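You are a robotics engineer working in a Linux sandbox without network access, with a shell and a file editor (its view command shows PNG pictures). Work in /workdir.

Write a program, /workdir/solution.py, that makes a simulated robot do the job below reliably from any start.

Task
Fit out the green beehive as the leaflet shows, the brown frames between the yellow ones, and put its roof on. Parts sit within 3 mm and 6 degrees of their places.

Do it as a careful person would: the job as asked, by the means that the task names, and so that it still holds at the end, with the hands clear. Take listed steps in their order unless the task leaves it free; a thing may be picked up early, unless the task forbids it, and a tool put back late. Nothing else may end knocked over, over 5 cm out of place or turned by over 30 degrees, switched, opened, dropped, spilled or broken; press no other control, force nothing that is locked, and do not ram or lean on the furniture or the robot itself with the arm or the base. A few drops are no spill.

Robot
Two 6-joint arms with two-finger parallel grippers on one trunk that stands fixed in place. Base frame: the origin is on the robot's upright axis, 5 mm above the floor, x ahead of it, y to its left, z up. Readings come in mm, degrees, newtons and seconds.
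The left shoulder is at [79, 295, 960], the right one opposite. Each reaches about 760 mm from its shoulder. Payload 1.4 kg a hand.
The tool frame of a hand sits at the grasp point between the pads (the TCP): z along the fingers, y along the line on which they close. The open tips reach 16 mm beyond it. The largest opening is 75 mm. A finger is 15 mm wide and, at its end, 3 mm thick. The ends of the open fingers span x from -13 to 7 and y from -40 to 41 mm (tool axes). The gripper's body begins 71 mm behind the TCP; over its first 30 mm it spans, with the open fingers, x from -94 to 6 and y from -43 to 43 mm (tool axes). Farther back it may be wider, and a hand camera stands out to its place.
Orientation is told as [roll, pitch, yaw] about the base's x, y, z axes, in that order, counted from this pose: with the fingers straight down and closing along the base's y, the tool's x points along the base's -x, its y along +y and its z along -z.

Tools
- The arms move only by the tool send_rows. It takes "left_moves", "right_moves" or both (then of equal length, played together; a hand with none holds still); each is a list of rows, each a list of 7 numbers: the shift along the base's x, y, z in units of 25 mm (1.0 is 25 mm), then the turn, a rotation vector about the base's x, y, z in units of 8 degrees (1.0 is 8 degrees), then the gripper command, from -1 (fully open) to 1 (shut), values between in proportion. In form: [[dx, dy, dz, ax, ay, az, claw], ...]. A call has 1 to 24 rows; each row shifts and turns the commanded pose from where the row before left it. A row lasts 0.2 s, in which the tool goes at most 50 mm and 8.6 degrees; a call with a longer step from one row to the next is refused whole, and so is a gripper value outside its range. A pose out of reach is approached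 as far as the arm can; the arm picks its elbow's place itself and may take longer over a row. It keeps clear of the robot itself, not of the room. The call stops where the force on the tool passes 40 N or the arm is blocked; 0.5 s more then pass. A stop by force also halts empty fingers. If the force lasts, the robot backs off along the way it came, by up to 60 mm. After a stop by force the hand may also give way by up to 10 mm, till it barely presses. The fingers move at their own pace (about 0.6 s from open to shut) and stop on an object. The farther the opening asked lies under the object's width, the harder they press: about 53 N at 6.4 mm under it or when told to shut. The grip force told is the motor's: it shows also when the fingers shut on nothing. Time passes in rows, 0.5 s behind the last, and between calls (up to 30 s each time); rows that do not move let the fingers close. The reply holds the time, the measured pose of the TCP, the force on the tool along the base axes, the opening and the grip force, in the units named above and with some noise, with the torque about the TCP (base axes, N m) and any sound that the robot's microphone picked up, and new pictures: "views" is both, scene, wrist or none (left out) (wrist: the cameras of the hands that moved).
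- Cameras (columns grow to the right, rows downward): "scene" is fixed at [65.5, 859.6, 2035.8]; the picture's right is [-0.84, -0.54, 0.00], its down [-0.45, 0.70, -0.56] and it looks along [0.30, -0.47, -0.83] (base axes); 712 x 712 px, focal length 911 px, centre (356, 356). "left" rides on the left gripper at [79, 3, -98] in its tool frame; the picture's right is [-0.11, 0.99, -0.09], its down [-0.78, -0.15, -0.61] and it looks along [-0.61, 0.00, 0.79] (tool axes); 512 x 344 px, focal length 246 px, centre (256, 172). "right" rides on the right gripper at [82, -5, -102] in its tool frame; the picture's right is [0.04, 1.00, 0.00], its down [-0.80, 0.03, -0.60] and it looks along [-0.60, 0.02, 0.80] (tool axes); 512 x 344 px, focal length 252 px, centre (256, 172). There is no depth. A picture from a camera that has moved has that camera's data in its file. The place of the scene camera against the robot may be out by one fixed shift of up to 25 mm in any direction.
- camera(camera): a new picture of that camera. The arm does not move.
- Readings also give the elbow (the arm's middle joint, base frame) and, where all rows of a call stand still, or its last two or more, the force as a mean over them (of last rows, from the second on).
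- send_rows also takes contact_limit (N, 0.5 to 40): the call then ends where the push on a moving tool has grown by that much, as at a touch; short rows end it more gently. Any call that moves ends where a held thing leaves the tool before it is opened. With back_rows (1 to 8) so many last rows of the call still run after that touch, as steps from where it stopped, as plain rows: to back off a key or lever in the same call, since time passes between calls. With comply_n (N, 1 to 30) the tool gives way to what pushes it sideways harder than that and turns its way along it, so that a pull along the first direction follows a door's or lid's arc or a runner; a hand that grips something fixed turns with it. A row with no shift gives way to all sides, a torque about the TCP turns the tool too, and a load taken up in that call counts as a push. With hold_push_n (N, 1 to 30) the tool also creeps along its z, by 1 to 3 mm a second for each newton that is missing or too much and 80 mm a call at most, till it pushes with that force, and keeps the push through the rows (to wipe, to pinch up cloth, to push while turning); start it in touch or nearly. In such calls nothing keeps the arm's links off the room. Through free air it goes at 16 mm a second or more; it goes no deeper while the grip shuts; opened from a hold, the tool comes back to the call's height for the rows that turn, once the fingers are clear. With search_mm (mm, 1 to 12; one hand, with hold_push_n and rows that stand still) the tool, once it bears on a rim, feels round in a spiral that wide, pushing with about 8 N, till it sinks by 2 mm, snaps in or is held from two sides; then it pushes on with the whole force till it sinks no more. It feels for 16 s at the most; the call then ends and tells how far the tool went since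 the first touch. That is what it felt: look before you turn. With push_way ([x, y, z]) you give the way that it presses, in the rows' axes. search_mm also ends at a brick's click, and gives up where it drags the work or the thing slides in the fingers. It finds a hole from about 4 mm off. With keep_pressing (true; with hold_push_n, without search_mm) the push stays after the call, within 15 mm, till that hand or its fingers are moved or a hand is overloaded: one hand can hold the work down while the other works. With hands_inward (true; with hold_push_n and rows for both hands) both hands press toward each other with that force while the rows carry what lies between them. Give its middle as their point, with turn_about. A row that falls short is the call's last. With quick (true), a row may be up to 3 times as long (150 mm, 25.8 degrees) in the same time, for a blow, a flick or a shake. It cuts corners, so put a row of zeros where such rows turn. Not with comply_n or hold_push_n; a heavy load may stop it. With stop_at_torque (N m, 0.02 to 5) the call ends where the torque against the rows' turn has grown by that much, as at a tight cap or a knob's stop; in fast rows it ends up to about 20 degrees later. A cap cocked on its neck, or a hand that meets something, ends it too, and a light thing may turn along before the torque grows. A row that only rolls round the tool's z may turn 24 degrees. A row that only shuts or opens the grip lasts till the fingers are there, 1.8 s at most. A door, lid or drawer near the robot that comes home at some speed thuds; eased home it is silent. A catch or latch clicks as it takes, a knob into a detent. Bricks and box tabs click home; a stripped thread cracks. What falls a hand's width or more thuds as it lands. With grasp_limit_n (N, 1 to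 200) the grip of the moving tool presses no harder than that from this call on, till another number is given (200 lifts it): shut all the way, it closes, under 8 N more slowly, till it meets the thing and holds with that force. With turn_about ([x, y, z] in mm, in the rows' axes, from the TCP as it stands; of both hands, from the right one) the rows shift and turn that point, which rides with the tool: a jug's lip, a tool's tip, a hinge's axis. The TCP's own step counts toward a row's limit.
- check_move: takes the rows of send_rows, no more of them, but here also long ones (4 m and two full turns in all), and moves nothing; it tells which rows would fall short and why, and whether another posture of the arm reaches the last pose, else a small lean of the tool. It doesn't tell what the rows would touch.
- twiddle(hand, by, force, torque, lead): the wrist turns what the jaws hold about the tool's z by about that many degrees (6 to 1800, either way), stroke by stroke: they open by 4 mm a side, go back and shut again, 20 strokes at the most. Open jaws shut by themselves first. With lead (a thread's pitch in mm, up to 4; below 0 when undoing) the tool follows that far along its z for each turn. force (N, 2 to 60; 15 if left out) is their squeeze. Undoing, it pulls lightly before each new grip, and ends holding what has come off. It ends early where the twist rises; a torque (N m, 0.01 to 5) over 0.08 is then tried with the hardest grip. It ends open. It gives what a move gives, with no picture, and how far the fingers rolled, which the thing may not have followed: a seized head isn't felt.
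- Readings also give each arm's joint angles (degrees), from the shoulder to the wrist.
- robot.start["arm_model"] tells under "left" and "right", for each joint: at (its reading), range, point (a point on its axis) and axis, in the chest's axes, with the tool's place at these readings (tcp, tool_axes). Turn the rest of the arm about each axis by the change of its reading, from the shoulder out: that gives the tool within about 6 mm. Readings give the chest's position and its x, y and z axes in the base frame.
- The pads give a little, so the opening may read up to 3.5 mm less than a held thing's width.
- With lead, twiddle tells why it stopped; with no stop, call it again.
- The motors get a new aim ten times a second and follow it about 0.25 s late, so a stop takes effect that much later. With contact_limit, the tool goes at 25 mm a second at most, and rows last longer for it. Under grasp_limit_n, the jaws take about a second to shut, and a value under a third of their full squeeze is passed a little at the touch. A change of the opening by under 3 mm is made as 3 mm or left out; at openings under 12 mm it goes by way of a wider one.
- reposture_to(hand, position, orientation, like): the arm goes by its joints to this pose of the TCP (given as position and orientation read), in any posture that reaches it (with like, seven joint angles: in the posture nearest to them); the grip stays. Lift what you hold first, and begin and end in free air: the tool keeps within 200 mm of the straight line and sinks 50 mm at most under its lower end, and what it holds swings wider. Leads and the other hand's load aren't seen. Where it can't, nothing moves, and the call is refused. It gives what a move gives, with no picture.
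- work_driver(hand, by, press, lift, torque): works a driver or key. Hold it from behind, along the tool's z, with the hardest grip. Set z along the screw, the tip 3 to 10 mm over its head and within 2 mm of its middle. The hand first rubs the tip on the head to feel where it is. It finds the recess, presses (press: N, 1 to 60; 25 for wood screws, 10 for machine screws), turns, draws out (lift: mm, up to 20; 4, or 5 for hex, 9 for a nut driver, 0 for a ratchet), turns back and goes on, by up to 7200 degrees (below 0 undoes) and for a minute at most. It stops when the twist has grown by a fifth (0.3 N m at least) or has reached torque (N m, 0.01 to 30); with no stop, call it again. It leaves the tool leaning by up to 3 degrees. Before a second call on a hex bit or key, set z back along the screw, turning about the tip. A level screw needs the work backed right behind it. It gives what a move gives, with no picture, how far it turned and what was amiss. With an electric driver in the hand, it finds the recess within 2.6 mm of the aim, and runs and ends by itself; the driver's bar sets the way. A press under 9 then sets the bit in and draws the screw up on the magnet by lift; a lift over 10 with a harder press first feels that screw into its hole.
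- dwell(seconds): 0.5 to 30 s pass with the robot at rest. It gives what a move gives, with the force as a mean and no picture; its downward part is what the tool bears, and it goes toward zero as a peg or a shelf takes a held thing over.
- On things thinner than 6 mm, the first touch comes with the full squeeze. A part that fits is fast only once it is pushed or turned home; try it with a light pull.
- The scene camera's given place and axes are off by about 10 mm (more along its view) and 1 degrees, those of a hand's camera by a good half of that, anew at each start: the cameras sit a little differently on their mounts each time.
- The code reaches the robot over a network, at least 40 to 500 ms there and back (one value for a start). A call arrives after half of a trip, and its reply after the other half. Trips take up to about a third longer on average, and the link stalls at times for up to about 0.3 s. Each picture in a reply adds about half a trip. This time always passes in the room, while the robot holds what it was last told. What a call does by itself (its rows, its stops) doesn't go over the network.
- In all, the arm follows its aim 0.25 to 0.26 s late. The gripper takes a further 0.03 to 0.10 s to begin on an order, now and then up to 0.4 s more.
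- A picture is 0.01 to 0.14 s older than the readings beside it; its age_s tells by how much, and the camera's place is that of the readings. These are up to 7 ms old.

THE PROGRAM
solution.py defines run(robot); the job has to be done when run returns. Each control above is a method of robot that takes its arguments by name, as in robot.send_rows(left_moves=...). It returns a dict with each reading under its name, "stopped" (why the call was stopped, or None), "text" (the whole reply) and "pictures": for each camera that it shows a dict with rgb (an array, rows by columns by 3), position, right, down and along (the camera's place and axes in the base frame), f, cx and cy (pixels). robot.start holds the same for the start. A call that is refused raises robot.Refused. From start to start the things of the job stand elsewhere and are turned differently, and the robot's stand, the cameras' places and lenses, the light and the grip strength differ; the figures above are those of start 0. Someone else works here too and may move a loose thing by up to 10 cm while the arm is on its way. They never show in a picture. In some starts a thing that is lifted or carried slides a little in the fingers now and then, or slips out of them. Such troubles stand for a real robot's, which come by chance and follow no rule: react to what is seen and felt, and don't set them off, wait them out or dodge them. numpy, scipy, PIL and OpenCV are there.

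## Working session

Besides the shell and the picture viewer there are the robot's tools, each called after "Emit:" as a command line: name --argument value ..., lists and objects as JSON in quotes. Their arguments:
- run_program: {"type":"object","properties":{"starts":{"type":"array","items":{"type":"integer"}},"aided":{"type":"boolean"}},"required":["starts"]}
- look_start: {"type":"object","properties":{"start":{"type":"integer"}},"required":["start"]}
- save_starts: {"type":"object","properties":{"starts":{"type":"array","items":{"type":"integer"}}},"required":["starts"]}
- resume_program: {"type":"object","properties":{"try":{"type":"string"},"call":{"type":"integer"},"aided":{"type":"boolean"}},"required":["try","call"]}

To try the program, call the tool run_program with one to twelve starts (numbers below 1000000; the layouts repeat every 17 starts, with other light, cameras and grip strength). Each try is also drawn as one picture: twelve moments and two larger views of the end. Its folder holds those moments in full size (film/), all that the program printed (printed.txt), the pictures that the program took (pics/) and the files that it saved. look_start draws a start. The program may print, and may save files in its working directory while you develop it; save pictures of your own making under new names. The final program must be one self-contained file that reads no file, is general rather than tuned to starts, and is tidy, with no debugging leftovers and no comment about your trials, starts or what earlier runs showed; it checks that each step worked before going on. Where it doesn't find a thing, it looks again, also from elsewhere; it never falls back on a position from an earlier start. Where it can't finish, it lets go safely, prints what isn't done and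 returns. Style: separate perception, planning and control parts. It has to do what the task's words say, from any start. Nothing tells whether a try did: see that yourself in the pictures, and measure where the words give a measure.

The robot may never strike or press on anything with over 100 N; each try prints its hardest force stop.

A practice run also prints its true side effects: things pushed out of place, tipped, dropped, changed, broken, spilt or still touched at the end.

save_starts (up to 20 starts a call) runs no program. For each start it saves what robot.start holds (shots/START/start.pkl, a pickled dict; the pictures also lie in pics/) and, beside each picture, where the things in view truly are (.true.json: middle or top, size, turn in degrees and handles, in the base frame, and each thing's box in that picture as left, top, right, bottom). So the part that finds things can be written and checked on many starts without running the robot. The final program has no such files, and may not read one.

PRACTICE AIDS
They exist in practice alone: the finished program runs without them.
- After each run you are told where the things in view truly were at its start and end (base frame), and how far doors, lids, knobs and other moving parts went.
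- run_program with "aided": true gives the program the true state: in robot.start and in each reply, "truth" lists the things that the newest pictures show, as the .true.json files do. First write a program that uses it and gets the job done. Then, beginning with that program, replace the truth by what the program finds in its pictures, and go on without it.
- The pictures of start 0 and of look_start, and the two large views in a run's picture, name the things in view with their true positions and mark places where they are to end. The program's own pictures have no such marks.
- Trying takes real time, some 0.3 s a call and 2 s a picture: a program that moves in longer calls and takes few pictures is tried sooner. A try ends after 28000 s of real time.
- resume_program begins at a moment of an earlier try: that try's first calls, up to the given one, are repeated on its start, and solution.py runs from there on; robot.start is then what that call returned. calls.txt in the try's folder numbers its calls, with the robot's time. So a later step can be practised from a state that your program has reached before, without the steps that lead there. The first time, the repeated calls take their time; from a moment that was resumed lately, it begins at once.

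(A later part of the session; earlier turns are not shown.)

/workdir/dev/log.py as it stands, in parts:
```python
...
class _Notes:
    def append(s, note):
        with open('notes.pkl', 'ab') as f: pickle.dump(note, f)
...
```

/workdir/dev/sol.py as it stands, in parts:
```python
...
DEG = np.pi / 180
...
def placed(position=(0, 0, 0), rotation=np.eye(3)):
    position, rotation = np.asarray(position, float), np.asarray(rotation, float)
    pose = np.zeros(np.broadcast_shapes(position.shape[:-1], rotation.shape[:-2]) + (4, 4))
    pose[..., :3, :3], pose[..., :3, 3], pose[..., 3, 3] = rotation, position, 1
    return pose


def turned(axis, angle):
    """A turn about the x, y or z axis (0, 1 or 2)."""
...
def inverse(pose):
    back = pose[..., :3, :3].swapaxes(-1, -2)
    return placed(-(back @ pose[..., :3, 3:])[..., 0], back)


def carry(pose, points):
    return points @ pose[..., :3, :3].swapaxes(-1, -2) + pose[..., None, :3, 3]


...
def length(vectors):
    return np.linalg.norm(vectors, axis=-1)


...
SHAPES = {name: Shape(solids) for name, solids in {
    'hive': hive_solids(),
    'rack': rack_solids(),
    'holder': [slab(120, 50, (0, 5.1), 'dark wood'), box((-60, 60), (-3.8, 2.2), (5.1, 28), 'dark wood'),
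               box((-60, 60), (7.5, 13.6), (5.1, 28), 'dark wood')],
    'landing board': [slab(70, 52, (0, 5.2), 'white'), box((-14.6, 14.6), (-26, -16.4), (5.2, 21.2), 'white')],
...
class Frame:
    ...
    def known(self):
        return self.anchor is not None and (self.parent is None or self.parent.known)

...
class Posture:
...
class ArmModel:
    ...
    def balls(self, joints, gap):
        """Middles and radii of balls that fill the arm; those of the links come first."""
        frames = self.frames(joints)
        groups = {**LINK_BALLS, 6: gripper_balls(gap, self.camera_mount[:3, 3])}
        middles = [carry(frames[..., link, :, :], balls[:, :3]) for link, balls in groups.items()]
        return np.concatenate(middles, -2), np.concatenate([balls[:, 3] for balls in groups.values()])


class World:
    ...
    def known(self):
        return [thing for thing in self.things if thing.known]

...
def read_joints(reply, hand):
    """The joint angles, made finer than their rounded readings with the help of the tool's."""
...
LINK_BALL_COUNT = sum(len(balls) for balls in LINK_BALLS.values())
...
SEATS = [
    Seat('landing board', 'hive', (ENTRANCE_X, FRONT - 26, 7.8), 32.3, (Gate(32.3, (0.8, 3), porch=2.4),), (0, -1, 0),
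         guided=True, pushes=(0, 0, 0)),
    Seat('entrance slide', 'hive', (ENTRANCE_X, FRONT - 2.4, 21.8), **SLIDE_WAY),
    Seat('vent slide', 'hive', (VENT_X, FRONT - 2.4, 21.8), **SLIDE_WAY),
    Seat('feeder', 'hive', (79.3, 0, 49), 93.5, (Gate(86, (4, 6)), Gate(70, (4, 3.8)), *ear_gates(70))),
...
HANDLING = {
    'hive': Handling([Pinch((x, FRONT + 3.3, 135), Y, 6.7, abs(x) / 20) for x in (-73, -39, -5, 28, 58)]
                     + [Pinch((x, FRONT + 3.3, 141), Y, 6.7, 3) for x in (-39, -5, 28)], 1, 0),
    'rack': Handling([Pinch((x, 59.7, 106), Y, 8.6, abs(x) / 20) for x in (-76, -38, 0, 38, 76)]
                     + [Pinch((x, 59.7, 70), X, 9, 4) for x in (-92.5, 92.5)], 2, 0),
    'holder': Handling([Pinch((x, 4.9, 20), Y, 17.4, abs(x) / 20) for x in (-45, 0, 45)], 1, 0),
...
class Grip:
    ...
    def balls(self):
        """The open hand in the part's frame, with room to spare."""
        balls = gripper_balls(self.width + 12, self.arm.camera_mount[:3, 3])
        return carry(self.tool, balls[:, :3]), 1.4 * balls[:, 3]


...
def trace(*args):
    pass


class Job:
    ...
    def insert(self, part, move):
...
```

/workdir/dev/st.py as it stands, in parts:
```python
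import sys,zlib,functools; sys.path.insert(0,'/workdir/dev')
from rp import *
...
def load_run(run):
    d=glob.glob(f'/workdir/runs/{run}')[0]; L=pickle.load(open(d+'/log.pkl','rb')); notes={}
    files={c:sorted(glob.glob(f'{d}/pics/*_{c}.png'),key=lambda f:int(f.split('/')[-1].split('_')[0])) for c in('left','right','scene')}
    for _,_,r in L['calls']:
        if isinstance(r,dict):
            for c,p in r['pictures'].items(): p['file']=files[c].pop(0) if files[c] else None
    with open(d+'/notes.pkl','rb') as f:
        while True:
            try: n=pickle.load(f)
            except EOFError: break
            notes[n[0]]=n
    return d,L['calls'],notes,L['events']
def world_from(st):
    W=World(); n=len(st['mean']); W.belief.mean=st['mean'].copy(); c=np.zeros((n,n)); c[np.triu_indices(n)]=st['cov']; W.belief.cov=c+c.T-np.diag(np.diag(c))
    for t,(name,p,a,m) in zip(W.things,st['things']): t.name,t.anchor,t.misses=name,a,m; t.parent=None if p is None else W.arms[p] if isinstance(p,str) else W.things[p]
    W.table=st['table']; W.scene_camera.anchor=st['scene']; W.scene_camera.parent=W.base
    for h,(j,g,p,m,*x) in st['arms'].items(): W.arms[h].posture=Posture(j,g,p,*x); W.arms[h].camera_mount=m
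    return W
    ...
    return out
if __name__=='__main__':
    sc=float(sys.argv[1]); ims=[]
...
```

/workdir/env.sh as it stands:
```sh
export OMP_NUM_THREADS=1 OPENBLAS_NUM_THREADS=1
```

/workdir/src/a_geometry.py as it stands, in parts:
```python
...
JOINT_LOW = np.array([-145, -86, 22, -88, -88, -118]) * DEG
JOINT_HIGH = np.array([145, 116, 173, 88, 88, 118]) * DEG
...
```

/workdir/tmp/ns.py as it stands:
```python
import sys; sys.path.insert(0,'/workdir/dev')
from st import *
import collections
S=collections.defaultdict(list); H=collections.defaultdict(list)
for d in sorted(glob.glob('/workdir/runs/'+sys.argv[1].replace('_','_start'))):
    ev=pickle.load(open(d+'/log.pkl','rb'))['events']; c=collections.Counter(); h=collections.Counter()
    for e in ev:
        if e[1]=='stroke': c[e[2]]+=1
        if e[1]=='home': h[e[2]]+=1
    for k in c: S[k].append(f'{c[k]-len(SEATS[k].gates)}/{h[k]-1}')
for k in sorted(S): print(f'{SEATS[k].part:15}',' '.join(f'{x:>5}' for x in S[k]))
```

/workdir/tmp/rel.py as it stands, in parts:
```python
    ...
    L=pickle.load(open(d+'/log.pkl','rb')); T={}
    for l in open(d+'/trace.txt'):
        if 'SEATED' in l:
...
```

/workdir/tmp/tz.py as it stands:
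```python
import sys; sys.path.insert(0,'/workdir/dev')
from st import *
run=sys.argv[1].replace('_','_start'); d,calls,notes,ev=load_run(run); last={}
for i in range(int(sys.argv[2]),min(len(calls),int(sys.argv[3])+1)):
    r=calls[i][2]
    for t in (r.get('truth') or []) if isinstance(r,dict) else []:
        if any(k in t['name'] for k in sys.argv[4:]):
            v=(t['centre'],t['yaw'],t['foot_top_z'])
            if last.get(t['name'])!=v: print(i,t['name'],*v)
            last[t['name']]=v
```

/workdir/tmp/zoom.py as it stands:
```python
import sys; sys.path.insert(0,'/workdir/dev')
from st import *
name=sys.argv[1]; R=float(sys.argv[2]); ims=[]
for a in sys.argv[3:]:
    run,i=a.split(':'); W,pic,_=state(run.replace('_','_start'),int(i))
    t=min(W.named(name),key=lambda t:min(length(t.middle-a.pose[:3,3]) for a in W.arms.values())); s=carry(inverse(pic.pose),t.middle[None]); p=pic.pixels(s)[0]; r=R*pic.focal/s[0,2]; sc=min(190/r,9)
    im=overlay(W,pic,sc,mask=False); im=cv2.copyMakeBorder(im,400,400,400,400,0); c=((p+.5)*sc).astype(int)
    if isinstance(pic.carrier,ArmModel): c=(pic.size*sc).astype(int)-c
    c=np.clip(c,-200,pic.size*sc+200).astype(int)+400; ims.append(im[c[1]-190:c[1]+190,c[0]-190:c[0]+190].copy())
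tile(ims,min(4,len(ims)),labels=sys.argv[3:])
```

View /workdir/tmp/a.png

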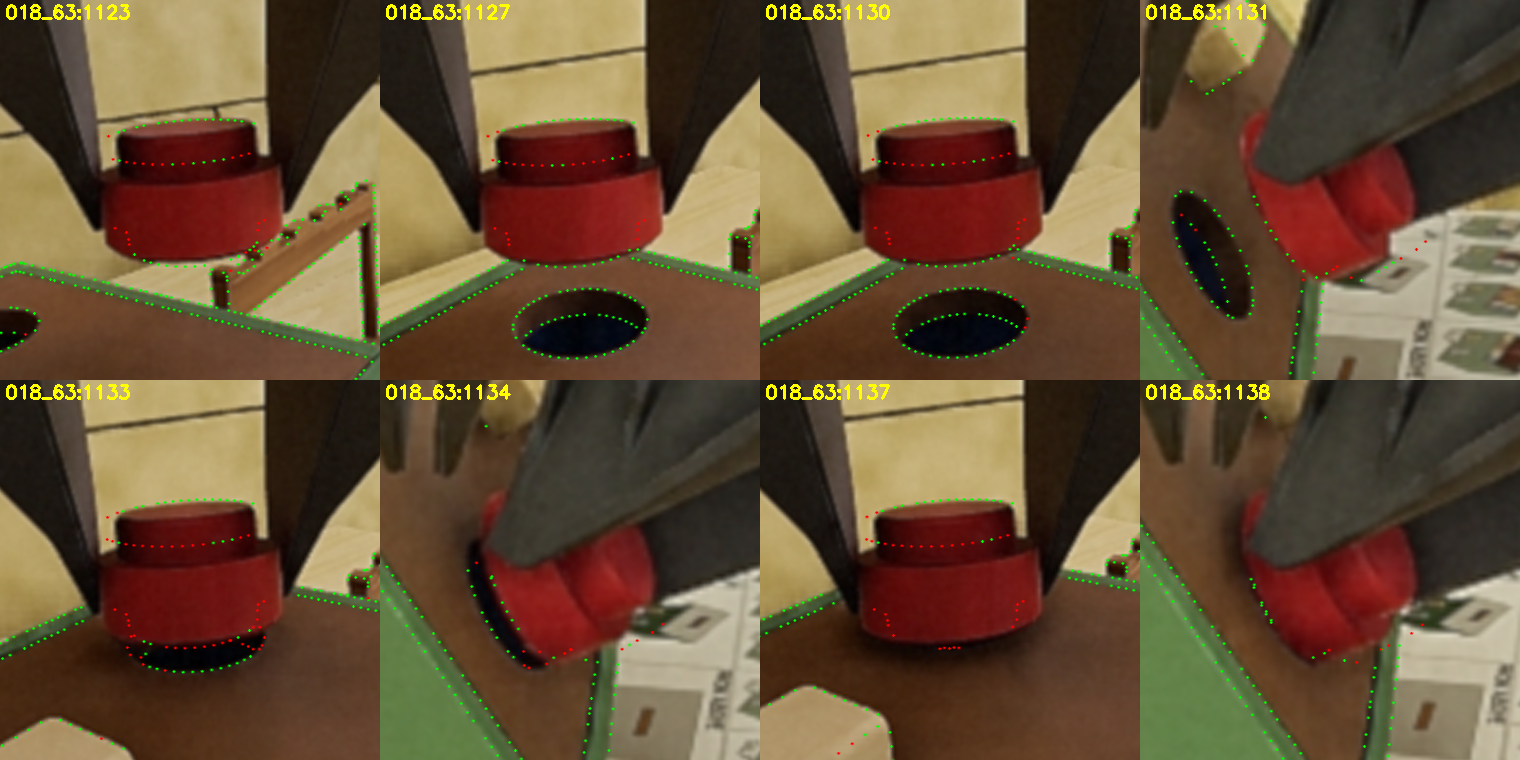

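```bash
cd /workdir; . ./env.sh; python tmp/ns.py '018_start[67]*' 2>&1 | cut -c1-260; tmp/t 018_66 0 5000 100 | grep -E "SETB|MOVE" | cut -c1-90
```

```text
43 MOVE ('landing board', 'l8 w9 [0.0 -19.6 14.8]', 1.4, 'seat')
85 SETBACK the left arm was stopped: out of reach
85 MOVE ('landing board', 'l-4 w9 [0.0 -19.6 14.8]', 3.0, 'seat')
115 MOVE ('entrance slide', 'l40 w12 [0.0 -13.0 48.1]', 3.1, 'seat')
160 MOVE ('vent slide', 'l40 w12 [0.0 -13.0 48.2]', 3.2, 'seat')
202 MOVE ('feeder', 'l64 w2 [-20.6 0.0 66.7]', 14.6, 'table')
233 MOVE ('feeder', 'l40 w2 [-20.5 0.0 66.6]', 1.8, 'seat')
304 MOVE ('float', 'l40 w11 [0.0 0.0 62.0]', 1.8, 'seat')
388 MOVE ('excluder', 'r68 w11 [0.0 16.7 103.9]', 11.4, 'l36 w11 [0.0 -30.5 103.9]')
430 MOVE ('excluder', 'l38 w11 [-0.0 -31.3 103.5]', 2.2, 'seat')
476 SETBACK the excluder does not go home
476 MOVE ('excluder', 'l37 w11 [0.3 -30.4 104.6]', 3.2, 'seat')
534 MOVE ('brood frame', 'r68 w16 [0.0 16.7 93.7]', 9.5, 'l44 w16 [0.0 -16.7 93.7]')
575 MOVE ('brood frame', 'l44 w17 [0.1 -16.4 95.1]', 1.2, 'seat')
616 MOVE ('brood frame', 'r56 w16 [0.0 30.5 93.7]', 9.2, 'l48 w16 [0.0 -16.7 93.7]')
656 MOVE ('brood frame', 'l50 w17 [-0.0 -16.4 95.1]', 1.4, 'seat')
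713 SETBACK the brood frame catches on something
713 MOVE ('brood frame', 'l60 w17 [1.6 -18.1 102.6]', 3.1, 'seat')
721 SETBACK the brood frame is not where it was
728 MOVE ('brood frame', 'l51 w17 [3.6 -14.9 95.8]', 2.8, 'seat')
781 MOVE ('honey frame', 'r56 w16 [0.0 30.5 93.7]', 10.1, 'l52 w16 [0.0 -16.7 93.7]')
821 MOVE ('honey frame', 'l52 w17 [0.9 -14.8 94.6]', 1.9, 'seat')
891 SETBACK the honey frame is not where it was
891 MOVE ('honey frame', 'l71 w17 [3.0 -11.5 105.3]', 7.0, 'seat')
899 SETBACK the honey frame is not where it was
899 MOVE ('honey frame', 'l57 w17 [0.9 -17.5 82.7]', 12.5, 'r52 w16 [0.0 30.5 93.7]')
923 MOVE ('honey frame', 'r52 w17 [-0.0 32.2 93.8]', 7.2, 'l52 w16 [-0.0 -16.7 93.7]')
945 MOVE ('honey frame', 'l52 w17 [0.1 -17.0 93.0]', 3.0, 'seat')
1003 MOVE ('honey frame', 'r56 w16 [0.0 30.5 93.7]', 14.2, 'l48 w16 [0.0 -16.7 93.7]')
1046 MOVE ('honey frame', 'l47 w17 [0.0 -16.2 93.5]', 17.2, 'r80 w16 [0.0 30.5 93.7]')
1071 MOVE ('honey frame', 'r80 w17 [0.0 31.1 94.4]', 11.2, 'l52 w16 [0.0 0.0 93.7]')
1096 MOVE ('honey frame', 'l52 w17 [0.0 -0.1 94.3]', 18.5, 'r80 w16 [0.0 30.5 93.7]')
1122 MOVE ('honey frame', 'r80 w17 [0.1 30.9 93.3]', 11.0, 'l48 w16 [0.0 -16.7 93.6]')
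1147 SETBACK no way to bring the honey frame to its place
1147 MOVE ('honey frame', 'l48 w17 [0.1 -16.4 94.2]', 6.2, 'seat')
1210 MOVE ('crown board', 'r-16 w14 [0.0 0.0 18.0]', 6.6, 'table')
1233 MOVE ('crown board', 'r24 w14 [0.0 0.0 18.0]', 0.5, 'seat')
1363 SETBACK the crown board does not go in
1374 MOVE ('crown board', 'r28 w15 [-0.8 -0.1 17.9]', 1.3, 'seat')
1471 SETBACK the crown board does not go in
1480 MOVE ('crown board', 'r31 w15 [-0.9 -0.1 17.7]', 4.4, 'seat')
1584 SETBACK the crown board does not go in
1593 MOVE ('crown board', 'r33 w15 [-1.1 -0.1 17.5]', 9.4, 'seat')
1685 SETBACK the crown board does not go in
1695 MOVE ('crown board', 'r34 w15 [-1.3 -0.1 17.5]', 16.5, 'seat')
1798 SETBACK the crown board does not go in
1808 MOVE ('crown board', 'r35 w15 [-1.4 -0.1 17.3]', 25.5, 'seat')
1864 MOVE ('feed bung', 'r-8 w36 [0.0 0.0 17.6]', 2.1, 'seat')
1903 MOVE ('cell plug', 'r32 w28 [0.0 0.0 17.6]', 5.1, 'seat')
1948 MOVE ('roof', 'l56 w15 [0.0 0.0 48.6]', 9.9, 'table')
1978 MOVE ('roof', 'r28 w15 [0.0 0.0 48.6]', 0.8, 'seat')
```

```bash
cd /workdir; . ./env.sh; tmp/t 018_66 1245 1300 130; tmp/t 018_66 1363 1378 130;  tmp/t 018_66 1835 1864 130; python tmp/tz.py 018_66 1200 1270 "honey" "brood" "excl" "feeder" "float" "hive" | sed 's/\.0//g' | head -24; python dev/st.py 1.5 018_66:1268 018_66:1269
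```

```text
1247 lifted [0.5 -0.2 0.1 -0.1 0.0 -0.1] gap 14.4 crown:81/202
1254 lookout [-27. 5. 112. 20. -17. -39.]
1262 hover 7.0 aim [0. 0.] [0.7 1.2 10.0] [0.4 -0.1 -0.3] max 10.7 hive:-,78/210 feede:44/30,- crown:77/142,73/158
1271 lined [ 0.1 -0.1] [0.2 -0.2 11.4] [-0.1 -0.4 0.0] max 12.3 
1275 stroke [-1.8 0.6 7.9] [0.3 0.1 0.1] max 8.3 hive:62/64,83/145 feede:41/28,- crown:75/122,83/90
1278 hover 7.0 aim [-0.1 0.1] [1.2 -0.8 11.7] [0.1 -0.5 0.0] max 12.6 hive:-,77/212 feede:44/30,- crown:79/190,75/158
1287 lined [-0.3 0.1] [-0.2 0.0 13.8] [0.3 0.0 -0.0] max 14.1 
1291 stroke [-0.4 0.6 4.5] [0.6 -0.3 0.1] max 5.7 hive:81/112,86/219 crown:80/190,76/102
1294 hover 7.0 aim [0.3 0.2] [-0.7 -0.4 13.4] [0.2 -0.1 -0.1] max 13.8 hive:21/4,76/213 crown:81/194,76/158
1363 SETBACK the crown board does not go in
1374 examine 0.76/203 0.76/200
1374 sought excluder 0.76/200 True [502. -79. 69.]
1374 SEATED excluder [-0.1 0.8 0.1 -0.0 0.1 0.0] hive:78/290,79/327,78/378 float:18/31,53/14,43/16
1374 MOVE ('crown board', 'r28 w15 [-0.8 -0.1 17.9]', 1.3, 'seat')
1835 lined [ 0.3 -0.3] [0.4 -0.3 13.2] [0.1 -0.1 0.0] max 13.5 
1839 stroke [-1.3 0.1 4.8] [0.2 0.4 0.1] max 5.8 hive:74/68,87/197 crown:79/157,83/105
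1842 hover 7.0 aim [0.2 0.5] [0.6 -0.5 13.1] [0.1 -0.0 0.1] max 13.2 hive:42/25,77/196 crown:80/204,75/201
1843 lined [0.6 0.5] [0.6 0.5 14.6] [0.4 0.1 -0.1] max 15.1 
1846 stroke [0.6 0.3 2.2] [0.3 0.3 -0.1] max 3.0 hive:86/150,86/230 crown:78/201,65/117
1849 home None [-0.2 -0.7 1.1] [-0.1 0.3 0.1] max 1.8 hive:87/157,86/187 crown:78/172,73/52
1854 examine 0.83/224 0.84/203
1854 SEATED crown board [-0.1 -0.7 0.2 -0.0 0.1 0.1] hive:80/125,87/216
1864 examine 0.00/0 0.00/0
1864 sought excluder 0.00/0 True [502. -78. 69.]
1864 SEATED excluder [-0.0 0.0 -0.0 0.0 0.0 -0.0] hive:88/148,79/299,85/235
1864 MOVE ('feed bung', 'r-8 w36 [0.0 0.0 17.6]', 2.1, 'seat')
1200 hive box [519, -45, 797] -140 [730, 863]
1200 honey frame [591, -2, 805] -140 [755, 854]
1200 brood frame [540, -49, 809] -145 [756, 861]
1200 brood frame [568, -24, 805] -140 [755, 854]
1200 honey frame [520, -64, 805] -140 [755, 854]
1200 queen excluder [500, -81, 799] -140 [745, 854]
1200 syrup feeder [472, -103, 815] -140 [776, 854]
1200 cork float [470, -102, 815] -140 [780, 850]
1200 hive roof [719, 221, 759] -34 [730, 788]
1201 honey frame [591, -2, 805] -140 [755, 854]
1201 brood frame [540, -49, 809] -145 [756, 861]
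1201 brood frame [568, -24, 805] -140 [755, 854]
1201 honey frame [520, -64, 805] -140 [755, 854]
1202 honey frame [591, -2, 805] -140 [755, 854]
1202 brood frame [540, -49, 809] -145 [756, 861]
1202 brood frame [568, -24, 805] -140 [755, 854]
1202 honey frame [520, -64, 805] -140 [755, 854]
1203 honey frame [591, -2, 805] -140 [755, 854]
1203 brood frame [540, -49, 809] -145 [756, 861]
1203 brood frame [568, -24, 805] -140 [755, 854]
1203 honey frame [520, -64, 805] -140 [755, 854]
1204 honey frame [591, -2, 805] -140 [755, 854]
1204 brood frame [540, -49, 809] -145 [756, 861]
1204 brood frame [568, -24, 805] -140 [755, 854]
```

View /workdir/tmp/a.png

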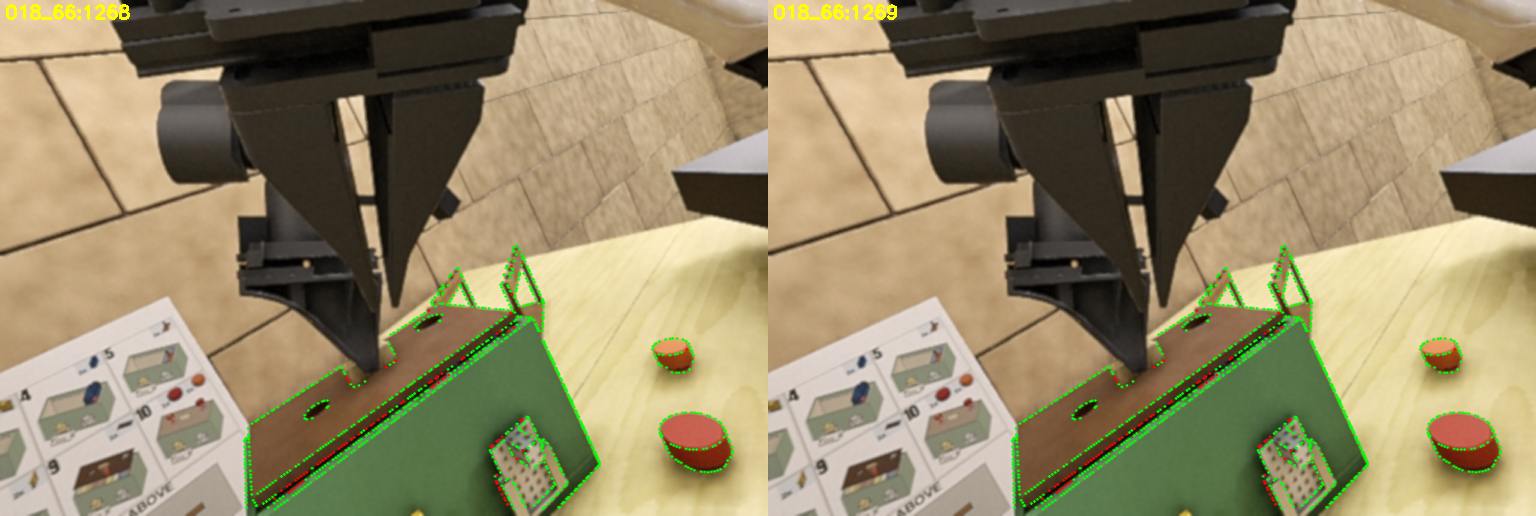

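```bash
cd /workdir; . ./env.sh; cat > tmp/fin.py <<'E'
# true seat errors of parts over time (aided runs): prints when the set of badly seated parts changes at MOVE marks
import sys; sys.path.insert(0,'/workdir/dev')
from st import *
NAMES={'hive box':'hive','queen excluder':'excluder','syrup feeder':'feeder','cork float':'float','hive roof':'roof'}
def errors(truth):
    h=next(t for t in truth if t['name']=='hive box'); s=h['size'][0]/245.8; out={}
    H=placed(np.array(h['centre'],float))@turned(2,h['yaw']*DEG)@placed(-SHAPES['hive'].middle*s)
    for k,seat in enumerate(SEATS):
        p=np.array(seat.place,float)
        if seat.host!='hive': p=p+next(x for x in SEATS if x.part==seat.host).place
        goal=(p+SHAPES[seat.part].middle)*s
        c=[t for t in truth if NAMES.get(t['name'],t['name'])==seat.part]
        if c:
            e=[np.r_[carry(inverse(H),np.array([t['centre']],float))[0]-goal,((t['yaw']-h['yaw']+90)%180-90)*(HANDLING[seat.part].headings<3),t.get('tilt',0)] for t in c]
            out[k]=min(e,key=lambda e:length(e[:3]))
    return out
if __name__=='__main__':
  for d in sorted(glob.glob('/workdir/runs/'+sys.argv[1].replace('_','_start'))):
    run=d.split('/')[-1]; d,calls,notes,ev=load_run(run); known={}; last={}; line=[]
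    marks=[int(l.split()[0]) for l in open(d+'/trace.txt') if ' MOVE ' in l]+[len(calls)-1]
    for i,c in enumerate(calls):
        tr=c[2].get('truth') if isinstance(c[2],dict) else None
        if tr and any(t['name']=='hive box' for t in tr): known.update({k:e for k,e in errors(tr).items() if length(e[:3])<20 or 'frame' not in SEATS[k].part})
        if i in marks:
            bad={k:e.round().astype(int).tolist() for k,e in known.items() if (length(e[:3])<20 or i==len(calls)-1) and (length(e[:3])>2.9 or abs(e[3])>4 or e[4]>4)}
            if set(bad)!=set(last) or i==len(calls)-1: line.append(f"{i}:{ {SEATS[k].part[:5]+str(k):e for k,e in bad.items()} }")
            last=bad
    print(run,*line,'worst',max((round(length(e[:3]),1),SEATS[k].part) for k,e in known.items())); load_run.cache_clear()
E
python tmp/fin.py '018_[67]?' | cut -c1-420; tmp/t 018_66 680 781 150 | grep -v lined | head -40
```

```text
018_start62 614:{'exclu5': [273, -29, -7, -29, 0], 'crown10': [255, -237, -141, -12, 0], 'feed 11': [-99, -256, -141, 0, 0], 'cell 12': [122, -199, -141, 0, 0], 'roof13': [-407, 36, -138, 67, 0]} worst (np.float64(430.9), 'roof')
018_start63 1612:{'feed 11': [8, 3, 9, 0, 180], 'cell 12': [-169, -66, -140, 0, 0], 'roof13': [-442, 24, -138, -90, 0]} worst (np.float64(463.9), 'roof')
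018_start64 394:{'crown10': [329, -179, -131, 4, 0], 'feed 11': [97, -180, -129, 0, 0], 'cell 12': [155, -244, -129, 0, 0], 'roof13': [-310, -61, -127, 84, 0]} worst (np.float64(397.1), 'crown board')
018_start65 874:{'feed 11': [-1, 4, 8, 0, 57]} 1110:{'feed 11': [0, 6, 7, 0, 40]} worst (np.float64(9.5), 'feed bung')
018_start66 534:{'float4': [2, -3, 0, -1, 0]} 713:{'brood6': [9, 2, 4, -6, 6], 'brood7': [10, 1, 10, -1, 16]} 781:{'brood6': [9, 2, 4, -6, 5]} 1864:{} 2022:{} worst (np.float64(2.2), 'float')
018_start67 1065:{} worst (np.float64(2.1), 'cell plug')
018_start71 1414:{'feed 11': [-60, 25, 10, 0, 180], 'cell 12': [-26, -208, -136, 0, 0], 'roof13': [-364, -18, -133, 80, 0]} worst (np.float64(388.0), 'roof')
018_start74 449:{'exclu5': [233, -28, -7, -59, 0], 'crown10': [271, -244, -131, -19, 0], 'feed 11': [-13, -248, -131, 0, 0], 'cell 12': [174, -179, -130, 0, 0], 'roof13': [-376, 128, -128, -86, 0]} worst (np.float64(417.3), 'roof')
680 hover 21.8 aim [0. 0.] [0.8 0.5 24.3] [-0.2 -0.1 -0.0] max 24.5 hive:80/262,79/263 float:-,16/56 brood:74/21,52/38
688 stroke [-1.5 3.0 21.2] [1.2 0.5 -0.0] max 22.5 hive:80/132,78/261 float:-,16/56 brood:66/9,55/38
691 hover 21.8 aim [-0.1 0.4] [-0.8 0.3 26.7] [-0.0 0.2 0.3] max 26.8 hive:81/282,78/263 float:52/6,16/56 brood:76/24,55/40
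695 stroke [-1.9 3.0 21.3] [1.1 0.5 0.3] max 22.5 hive:82/179,78/266 float:-,16/56 brood:69/9,51/40
698 hover 21.8 aim [ 0.4 -0.7] [-0.2 -0.4 26.2] [-0.1 0.1 0.2] max 26.2 hive:79/281,79/276 float:56/6,14/47 brood:77/26,57/40
702 stroke [-0.3 -0.3 17.4] [0.6 3.3 0.0] max 18.4 hive:81/130,79/277 float:-,14/48 brood:66/8,64/36
705 hover 6.2 aim [0. 0.] [1.5 0.2 12.0] [0.3 0.0 0.0] max 12.4 hive:82/195,79/273 float:-,15/56 brood:62/6,66/33
711 stroke [-7.4 -0.6 -10.4] [-11.5 13.2 2.0] max 2.6 hive:83/129,79/282 float:-,14/54 brood:-,68/34
712 caught [-5.0 -8.0 -0.9] [-2.7 0.2 2.2] max 1.9 hive:83/129,79/282 float:-,14/54 brood:-,68/34
713 SETBACK the brood frame catches on something
713 MOVE ('brood frame', 'l60 w17 [1.6 -18.1 102.6]', 3.1, 'seat')
717 lookout [ 7. 52. 45. 75. 34. -90.]
721 SETBACK the brood frame is not where it was
728 sought brood frame 0.75/380 True [565. -43. 212.]
728 MOVE ('brood frame', 'l51 w17 [3.6 -14.9 95.8]', 2.8, 'seat')
733 lookout [ 31. 4. 113. 19. 7. 103.]
742 hover 85.1 aim [0. 0.] [-1.4 -0.4 89.7] [-0.2 0.3 0.3] max 89.9 hive:75/260,80/570 float:60/20,16/30 brood:9/47,61/101 brood:77/70,76/126
745 stroke [-1.6 -0.1 81.2] [-0.2 0.3 0.4] max 81.4 hive:69/273,80/568 float:59/18,16/30 brood:9/63,59/101 brood:77/70,77/119
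749 hover 21.8 aim [0. 0.] [0.8 -0.2 29.0] [0.2 0.1 0.1] max 29.2 hive:78/118,81/593 float:-,17/30 brood:78/21,79/66
753 stroke [0.7 0.4 14.6] [-0.4 -0.1 0.1] max 15.0 hive:82/220,81/588 float:-,16/30 brood:-,79/56
756 hover 6.2 aim [0. 0.] [1.4 -0.8 10.8] [-0.0 -0.0 -0.0] max 10.8 hive:81/124,81/584 float:-,16/30 brood:-,78/54
766 stroke [-0.8 1.0 0.1] [-0.1 0.3 0.1] max 0.3 hive:83/124,81/589 float:-,15/30 brood:-,71/47
769 home None [-0.8 1.7 0.2] [0.3 -0.1 0.2] max 0.5 hive:82/124,79/586 float:-,14/30 brood:-,68/46
776 centred [-0.5 1.0 0.2] [0.3 -0.1 0.1] max 0.5 hive:83/126,81/587 float:-,15/30 brood:-,76/47
781 examine 0.70/100 0.71/99
781 SEATED brood frame [-0.3 0.1 0.1 0.0 0.0 -0.1] hive:79/312,81/598 float:54/7,15/30
781 MOVE ('honey frame', 'r56 w16 [0.0 30.5 93.7]', 10.1, 'l52 w16 [0.0 -16.7 93.7]')
```

```bash
cd /workdir; . ./env.sh; sed -i "s/v=(t\['centre'\],t\['yaw'\],t\['foot_top_z'\])/v=([round(x) for x in t['centre']],round(t['yaw']),t.get('tilt',0))/" tmp/tz.py; tmp/t 018_65 840 935 150 | grep -v lined; python tmp/tz.py 018_65 855 1110 bung | tr '\n' '|'; echo; cat tmp/jc.py;  python tmp/zoom.py "feed bung" 45 018_65:859 018_65:860 018_65:865 018_65:866 018_65:868 018_65:869 018_65:873 018_65:874
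```

```text
844 before grasp [0.2 -0.4 -0.7 -0.2 -0.4 0.5] gap 60.1 feed :73/54
847 lifted [-0.0 0.1 -1.1 -0.0 -0.4 -0.0] gap 37.8 feed :85/32
854 lookout [-26. 56. 49. 25. -31. 36.]
862 hover 8.2 aim [0. 0.] [0.5 -0.6 10.6] [-0.2 0.5 -0.1] max 10.8 hive:78/215,84/82 feed :53/32,43/14
866 stroke [2.2 -0.0 0.6] [-2.3 -8.6 0.2] max 4.3 hive:77/218,83/79 feed :55/36,21/5
869 home None [0.9 0.3 1.2] [1.3 -0.5 0.0] max 1.8 hive:77/208,83/74 feed :58/35,30/16
874 examine 0.54/80 0.50/80
874 SEATED feed bung [1.8 0.7 0.5 -0.3 0.5 0.0] hive:82/210,80/88 crown:80/137,66/186
874 MOVE ('cell plug', 'r32 w30 [-0.0 0.0 18.5]', 4.0, 'seat')
888 before grasp [-0.1 0.3 0.8 -0.1 0.2 0.0] gap 51.8 cell :80/49
891 lifted [0.4 0.2 0.6 -0.2 -1.5 0.1] gap 29.0 cell :78/32
897 lookout [-18. 37. 52. 72. -32. -91.]
905 hover 8.2 aim [0. 0.] [1.6 0.5 11.6] [-0.1 0.1 -0.3] max 11.6 hive:86/257,83/164 feed :34/33,55/10 cell :65/30,61/8
918 stroke [-1.7 3.0 8.8] [0.1 0.8 -0.6] max 9.1 hive:87/262,83/164 feed :34/25,48/6 cell :69/28,37/10
921 hover 8.2 aim [-0. -0.1] [0.3 -1.9 9.3] [-0.5 0.0 -0.4] max 9.5 hive:87/268,82/162 feed :34/30,59/10 cell :60/20,52/6
928 stroke [0.0 -0.5 4.0] [-0.2 -0.2 0.3] max 4.1 hive:87/274,83/160 feed :36/26,56/8 cell :66/18,37/4
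931 home None [-0.6 0.3 0.5] [0.2 0.1 0.0] max 0.6 hive:86/265,82/162 cell :75/30,34/6
855 feed bung [594, -145, 915] 37 1|860 feed bung [591, -144, 896] 37 1|863 feed bung [593, -143, 897] 37 0|864 feed bung [592, -142, 888] 37 1|867 feed bung [592, -143, 889] 36 9|870 feed bung [592, -143, 888] 36 9|871 feed bung [597, -143, 893] 54 53|872 feed bung [595, -143, 893] 56 57|910 feed bung [595, -143, 893] 55 57|916 feed bung [595, -143, 893] 55 56|926 feed bung [596, -144, 893] 54 56|970 feed bung [596, -144, 893] 52 55|979 feed bung [596, -144, 893] 51 54|980 feed bung [596, -144, 893] 50 54|983 feed bung [596, -144, 893] 51 54|990 feed bung [596, -144, 893] 50 53|994 feed bung [595, -144, 893] 51 54|998 feed bung [596, -144, 893] 50 52|999 feed bung [596, -144, 893] 51 51|1014 feed bung [596, -144, 893] 52 52|1017 feed bung [596, -144, 893] 47 44|1018 feed bung [597, -144, 892] 46 42|1021 feed bung [597, -144, 892] 46 40|
import sys; sys.path.insert(0,'/workdir/dev')
from st import *
run=sys.argv[1].replace('_','_start'); d,calls,notes,ev=load_run(run); a,b=map(int,sys.argv[2:4])
cmd={h:read_tool(calls[0][2],h) for h in SIDES}; q={h:read_joints(calls[0][2],h) for h in SIDES}
for i,(n,kw,r) in enumerate(calls):
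    if n=='reposture_to' and isinstance(r,dict): cmd[kw['hand']]=read_tool({kw['hand']+'_position':kw['position'],kw['hand']+'_orientation':kw['orientation']},kw['hand'])
    if n=='send_rows':
        h=[k for k in kw if 'moves' in k][0].split('_')[0]
        for row in np.array(kw[h+'_moves']): cmd[h]=placed(cmd[h][:3,3]+25*row[:3],Rotation.from_rotvec(row[3:6]*8*DEG).as_matrix()@cmd[h][:3,:3])
        q1=read_joints(r,h)
        if a<=i<=b: print(i,h[0],len(kw[h+'_moves']),'dq',(q1-q[h])/DEG,'q-c',(q1-solve_joints(cmd[h]))/DEG,r[h+'_force'],r[h+'_finger_gap']); last=q1
        q[h]=q1
print((last/DEG).round())
```

View /workdir/tmp/a.png

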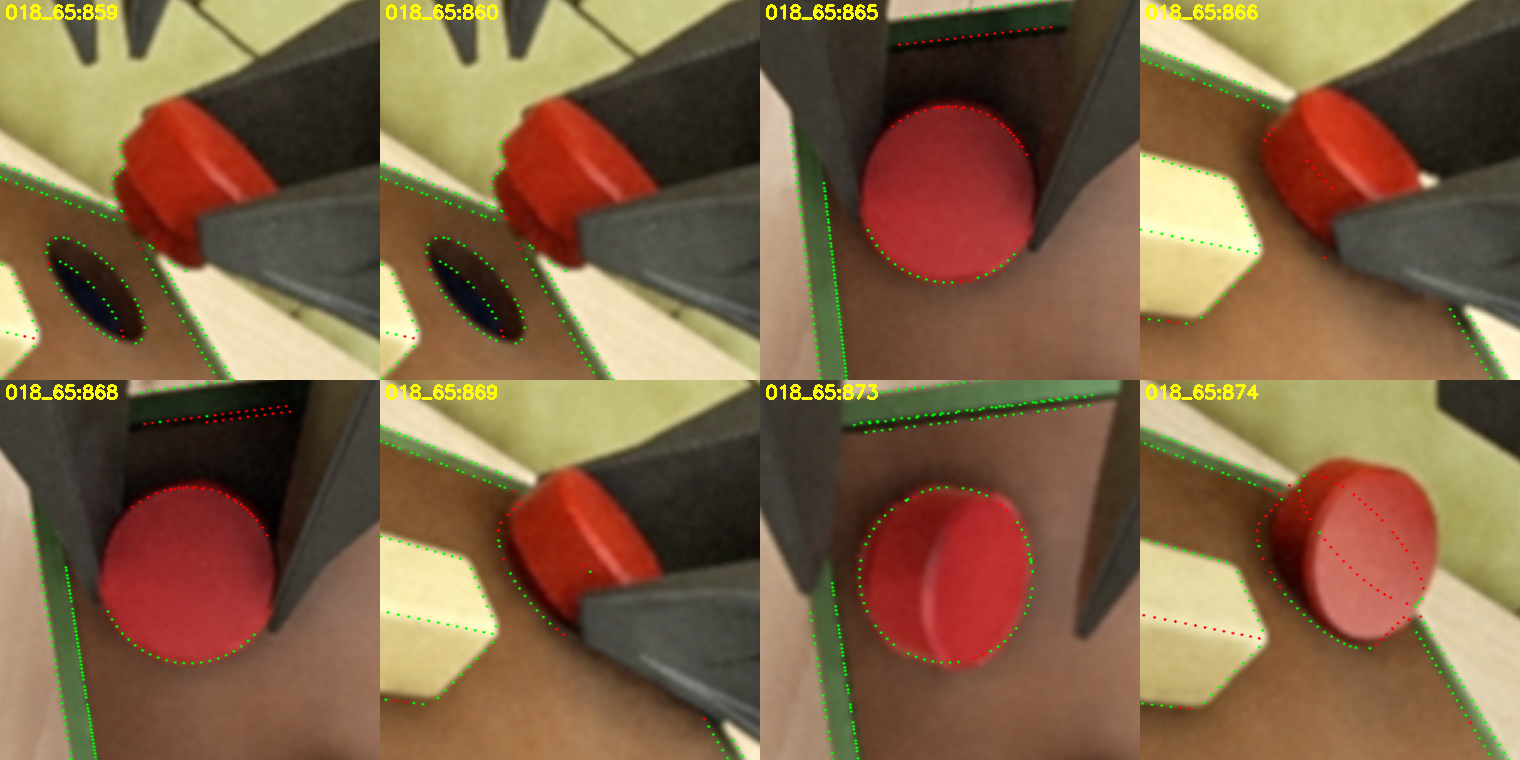

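```bash
cd /workdir; . ./env.sh; python tmp/jc.py 018_66 699 712; python tmp/tz.py 018_66 699 712 brood hive | tr '\n' '|'; echo; python - <<'E'
import sys; sys.path.insert(0,'/workdir/dev')
from st import *
for s in (62,63,64,65,66,67,71,74):
    d,calls,notes,ev=load_run(f'018_start{s}'); load_run.cache_clear()
    for i,(n,kw,r) in enumerate(calls):
        if isinstance(r,dict) and any('out of reach' in k for k in r):
            h=[k for k in kw if 'moves' in k][0].split('_')[0]
            print(s,i,h,len(kw[h+'_moves']),(read_joints(r,h)/DEG).round(),[str(v)[:160] for k,v in r.items() if 'out of reach' in k])
print((JOINT_LOW/DEG).round(),(JOINT_HIGH/DEG).round())
E
sed -n '/^def gripper_blocks/,/^def gripper_balls/p' src/a_geometry.py; grep -n -B1 -A6 "^FINGER" src/a_geometry.py
```

```text
699 l 4 dq [-0.01  0.52  1.34 -2.24  0.08  0.08] q-c [-0.1  -1.09  0.21  0.55  0.26 -0.07] [0.5, -0.5, -0.2] 15.9
700 l 4 dq [-0.06  0.02 -0.04  0.44  0.01  0.  ] q-c [-0.15 -1.22  1.69 -0.75  0.25 -0.15] [-2.0, 1.5, -0.2] 15.9
703 l 5 dq [ 0.98  1.61 -1.99  1.51 -2.72  1.31] q-c [-0.39 -1.03  1.76 -0.81  0.72 -0.65] [-3.3, 1.0, -0.8] 15.9
706 l 2 dq [-0.16 -0.01 -0.21  0.12  0.64 -0.17] q-c [-0.27  0.27  0.63  0.26 -0.03  0.37] [0.0, -0.5, -0.5] 15.9
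707 l 2 dq [-0.06  0.04 -0.04  0.04 -0.3  -0.04] q-c [-0.2   0.29  0.7   0.21  0.75  0.28] [0.8, -0.6, -0.9] 15.9
708 l 4 dq [-0.03  0.79  0.8  -1.69  0.01  0.01] q-c [-0.21 -0.98 -0.29  1.17  0.26 -0.13] [0.0, -0.3, 0.6] 15.9
709 l 4 dq [ 0.07  0.21  0.71 -1.09 -0.11  0.02] q-c [-0.11 -0.99  0.18  0.48  0.19 -0.12] [-1.1, 0.7, 1.3] 15.9
712 l 9 dq [  5.    -2.22   9.17 -13.8  -14.11   9.68] q-c [-0.4   1.8   0.06  2.49  3.26 -0.43] [2.7, -1.3, -2.4] 15.9
[-23.  47.  83.  -0. -35.  -3.]
699 hive box [521, -52, 797] -142 0|699 brood frame [546, -52, 805] -142 0|699 brood frame [572, -33, 824] -143 1|699 hive roof [719, 221, 759] -34 0|700 brood frame [546, -51, 805] -142 0|700 brood frame [570, -32, 822] -143 0|701 brood frame [546, -51, 805] -142 0|701 brood frame [570, -32, 822] -143 0|702 brood frame [546, -51, 805] -142 0|702 brood frame [570, -32, 822] -143 0|703 brood frame [546, -51, 805] -142 0|703 brood frame [568, -34, 817] -143 3|704 brood frame [546, -51, 805] -142 0|704 brood frame [568, -34, 817] -143 3|705 brood frame [546, -51, 805] -142 0|705 brood frame [568, -34, 817] -143 3|706 brood frame [546, -51, 805] -142 0|706 brood frame [570, -33, 817] -143 3|707 brood frame [546, -51, 805] -142 0|707 brood frame [569, -33, 817] -143 3|708 brood frame [546, -51, 805] -142 0|708 brood frame [570, -34, 809] -143 3|709 brood frame [546, -51, 805] -142 0|709 brood frame [570, -34, 805] -143 3|710 brood frame [546, -51, 805] -142 0|710 brood frame [570, -34, 805] -143 3|711 brood frame [546, -51, 805] -142 0|711 brood frame [570, -34, 805] -143 3|712 hive box [518, -49, 799] -142 3|712 brood frame [540, -50, 809] -143 7|712 brood frame [561, -36, 817] -143 16|
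63 161 left 5 [-38.  17. 116.  14.  35.  45.] ['row 3 (row 3: the arm would meet the other arm; short by 5.0 mm and 0.0 degrees)']
63 638 left 23 [ 13.  26.  78.  72. -42. 117.] ['row 1 (row 1: joint 6 at its end (1 is at the shoulder); short by 4.0 mm and 3.0 degrees)']
66 84 left 8 [-27.  66.  51.  59.   6.  66.] ['row 2 (row 2: the arm would meet the other arm; short by 4.0 mm and 0.0 degrees)']
67 252 left 11 [-64.  38.  75.  67.  45. -97.] ['row 7 (row 7: the arm would meet the other arm; short by 8.0 mm and 0.0 degrees)']
67 254 left 23 [-62.  36.  75.  67.  45. -96.] ['row 2 (row 2: the arm would meet the other arm; short by 9.0 mm and 2.0 degrees)']
[-145.  -86.   22.  -88.  -88. -118.] [145. 116. 173.  88.  88. 118.]
def gripper_blocks(gap):
    """Corner sets in the tool frame whose convex hulls cover the fingers and their carriage."""
    blocks = [grid((-94, 8), np.multiply(BOTH_WAYS, max(52, gap / 2 + 26)), (-60, -90))]
    for side in BOTH_WAYS:
        sections = [grid((back, front), (side * gap / 2, side * (gap / 2 + thickness)), (z,))
                    for z, back, front, thickness in FINGER]
        blocks += [np.vstack(pair) for pair in zip(sections, sections[1:])]
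    return blocks


LINK_BALLS = {1: ball_row((0, 0, 0), (0, 0, 264), 46, 7),
              2: ball_row((-60, 0, 40), (-60, 0, 245), 40, 6),
              3: np.array([[0, 0, 35, 36], [-45, 0, 45, 36], [-68, 0, 74, 40]])}
# The bench that bears the arms, in the base frame: lowest and highest corner.
TRUNK = np.array([[-200.0, -460, 805], [160, 460, 895]])
113-# Sections through a finger in the tool frame: z, x of its back and its front, and its thickness.
114:FINGER = np.array([[16.3, -5.7, 5.1, 2.3], [9, -12.8, 7.1, 2.3], [0, -20, 6.7, 4.2], [-10, -27.4, 6.7, 5.9],
115-                   [-20, -36.5, 7.1, 9.1], [-30, -49, 7.2, 13.4], [-40, -63, 7.2, 17.6],
116-                   [-49, -93, 7.2, 21.2], [-62, -94, 7.2, 23]])
117-
118-
119-def link_frames(joints):
120-    """The frames of the six links and of the tool, from the foot of the arm."""
```

```bash
cd /workdir; . ./env.sh; sed -n '/^def ball_row/,/^def gripper_blocks/p' src/a_geometry.py; python - <<'E'
import sys; sys.path.insert(0,'/workdir/dev')
from st import *
def gap(W):
    (a,ra),(b,rb)=[arm.balls(arm.posture.joints,arm.posture.gap) for arm in W.arms.values()]
    g=length(a[:,None]-b)-ra[:,None]-rb; big=g+1e3*((ra[:,None]<13)|(rb<13)); i,j=np.unravel_index(big.argmin(),g.shape); return round(g.min()),round(big.min()),(int(i),float(ra[i])),(int(j),float(rb[j]))
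for s,i in ((63,161),(66,84),(67,252),(67,254)):
    d,calls,notes,ev=load_run(f'018_start{s}'); W=world_from(pickle.loads(zlib.decompress(notes[max(k for k in notes if k<=i)][2])))
    for h,a in W.arms.items(): a.posture=Posture(read_joints(calls[i][2],h),calls[i][2][h+'_finger_gap'])
    print(s,i,gap(W),LINK_BALL_COUNT)
out=[]
for s in (62,63,64,65,66,67,71,74):
    d,calls,notes,ev=load_run(f'018_start{s}'); load_run.cache_clear(); W=world_from(pickle.loads(zlib.decompress(notes[max(notes)][2]))); best={}
    for i,(n,kw,r) in enumerate(calls):
        if n=='send_rows':
            for h,a in W.arms.items(): a.posture=Posture(read_joints(r,h),r[h+'_finger_gap'])
            g=gap(W)
            if g[1]<best.get(i//40,(0,999))[1]: best[i//40]=g+(s,i)
    out+=best.values()
for o in sorted(out,key=lambda o:o[1])[:16]: print(o)
E
```

```text
def ball_row(first, last, radius, count):
    return np.c_[np.linspace(first, last, count), np.full(count, radius)]


def gripper_balls(gap, camera):
    """Balls (x, y, z, radius) in the tool frame that fill the gripper and its camera."""
    balls = []
    for z in (14.8, 10, 5, 0, -6, -13, -21, -30, -41, -58):
        back, front, thickness = (np.interp(-z, -FINGER[:, 0], FINGER[:, i]) for i in (1, 2, 3))
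        radius = thickness / 2 + 0.3
        for side in BOTH_WAYS:
            y = side * (gap / 2 + radius)
            balls.append(ball_row((back + 0.7 * radius, y, z), (front - 0.8 * radius, y, z), radius, 4))
    balls += [ball_row((-85, y, -80), (-3, y, -80), 12, 5) for y in (-32, -11, 11, 32)]
    housing = camera + (6, 0, -10)
    balls += [ball_row((-44, 0, -105), (-44, 0, -170), 32, 3), [[-82, 0, -97, 16]],
              ball_row((0, 0, -124), housing, 8, 5), [[*housing, 20]]]
    return np.vstack(balls)


def gripper_blocks(gap):
63 161 (19, 41, (15, 40.0), (119, 16.0)) 16
66 84 (52, 68, (6, 46.0), (15, 40.0)) 16
67 252 (24, 24, (15, 40.0), (5, 46.0)) 16
67 254 (33, 33, (15, 40.0), (5, 46.0)) 16
(24, 24, (15, 40.0), (5, 46.0), 67, 252)
(31, 31, (15, 40.0), (10, 40.0), 65, 464)
(31, 31, (15, 40.0), (125, 20.0), 66, 897)
(7, 35, (119, 16.0), (15, 40.0), 71, 534)
(18, 37, (119, 16.0), (15, 40.0), 71, 509)
(4, 37, (15, 40.0), (119, 16.0), 74, 364)
(11, 38, (119, 16.0), (15, 40.0), 71, 560)
(39, 39, (6, 46.0), (15, 40.0), 66, 67)
(19, 40, (15, 40.0), (119, 16.0), 63, 158)
(18, 40, (15, 40.0), (119, 16.0), 63, 161)
(14, 41, (119, 16.0), (15, 40.0), 71, 609)
(17, 42, (15, 40.0), (119, 16.0), 74, 333)
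(1, 43, (125, 20.0), (119, 16.0), 62, 196)
(20, 44, (119, 16.0), (15, 40.0), 71, 1075)
(20, 44, (119, 16.0), (15, 40.0), 71, 1098)
(19, 44, (119, 16.0), (15, 40.0), 71, 1121)
```

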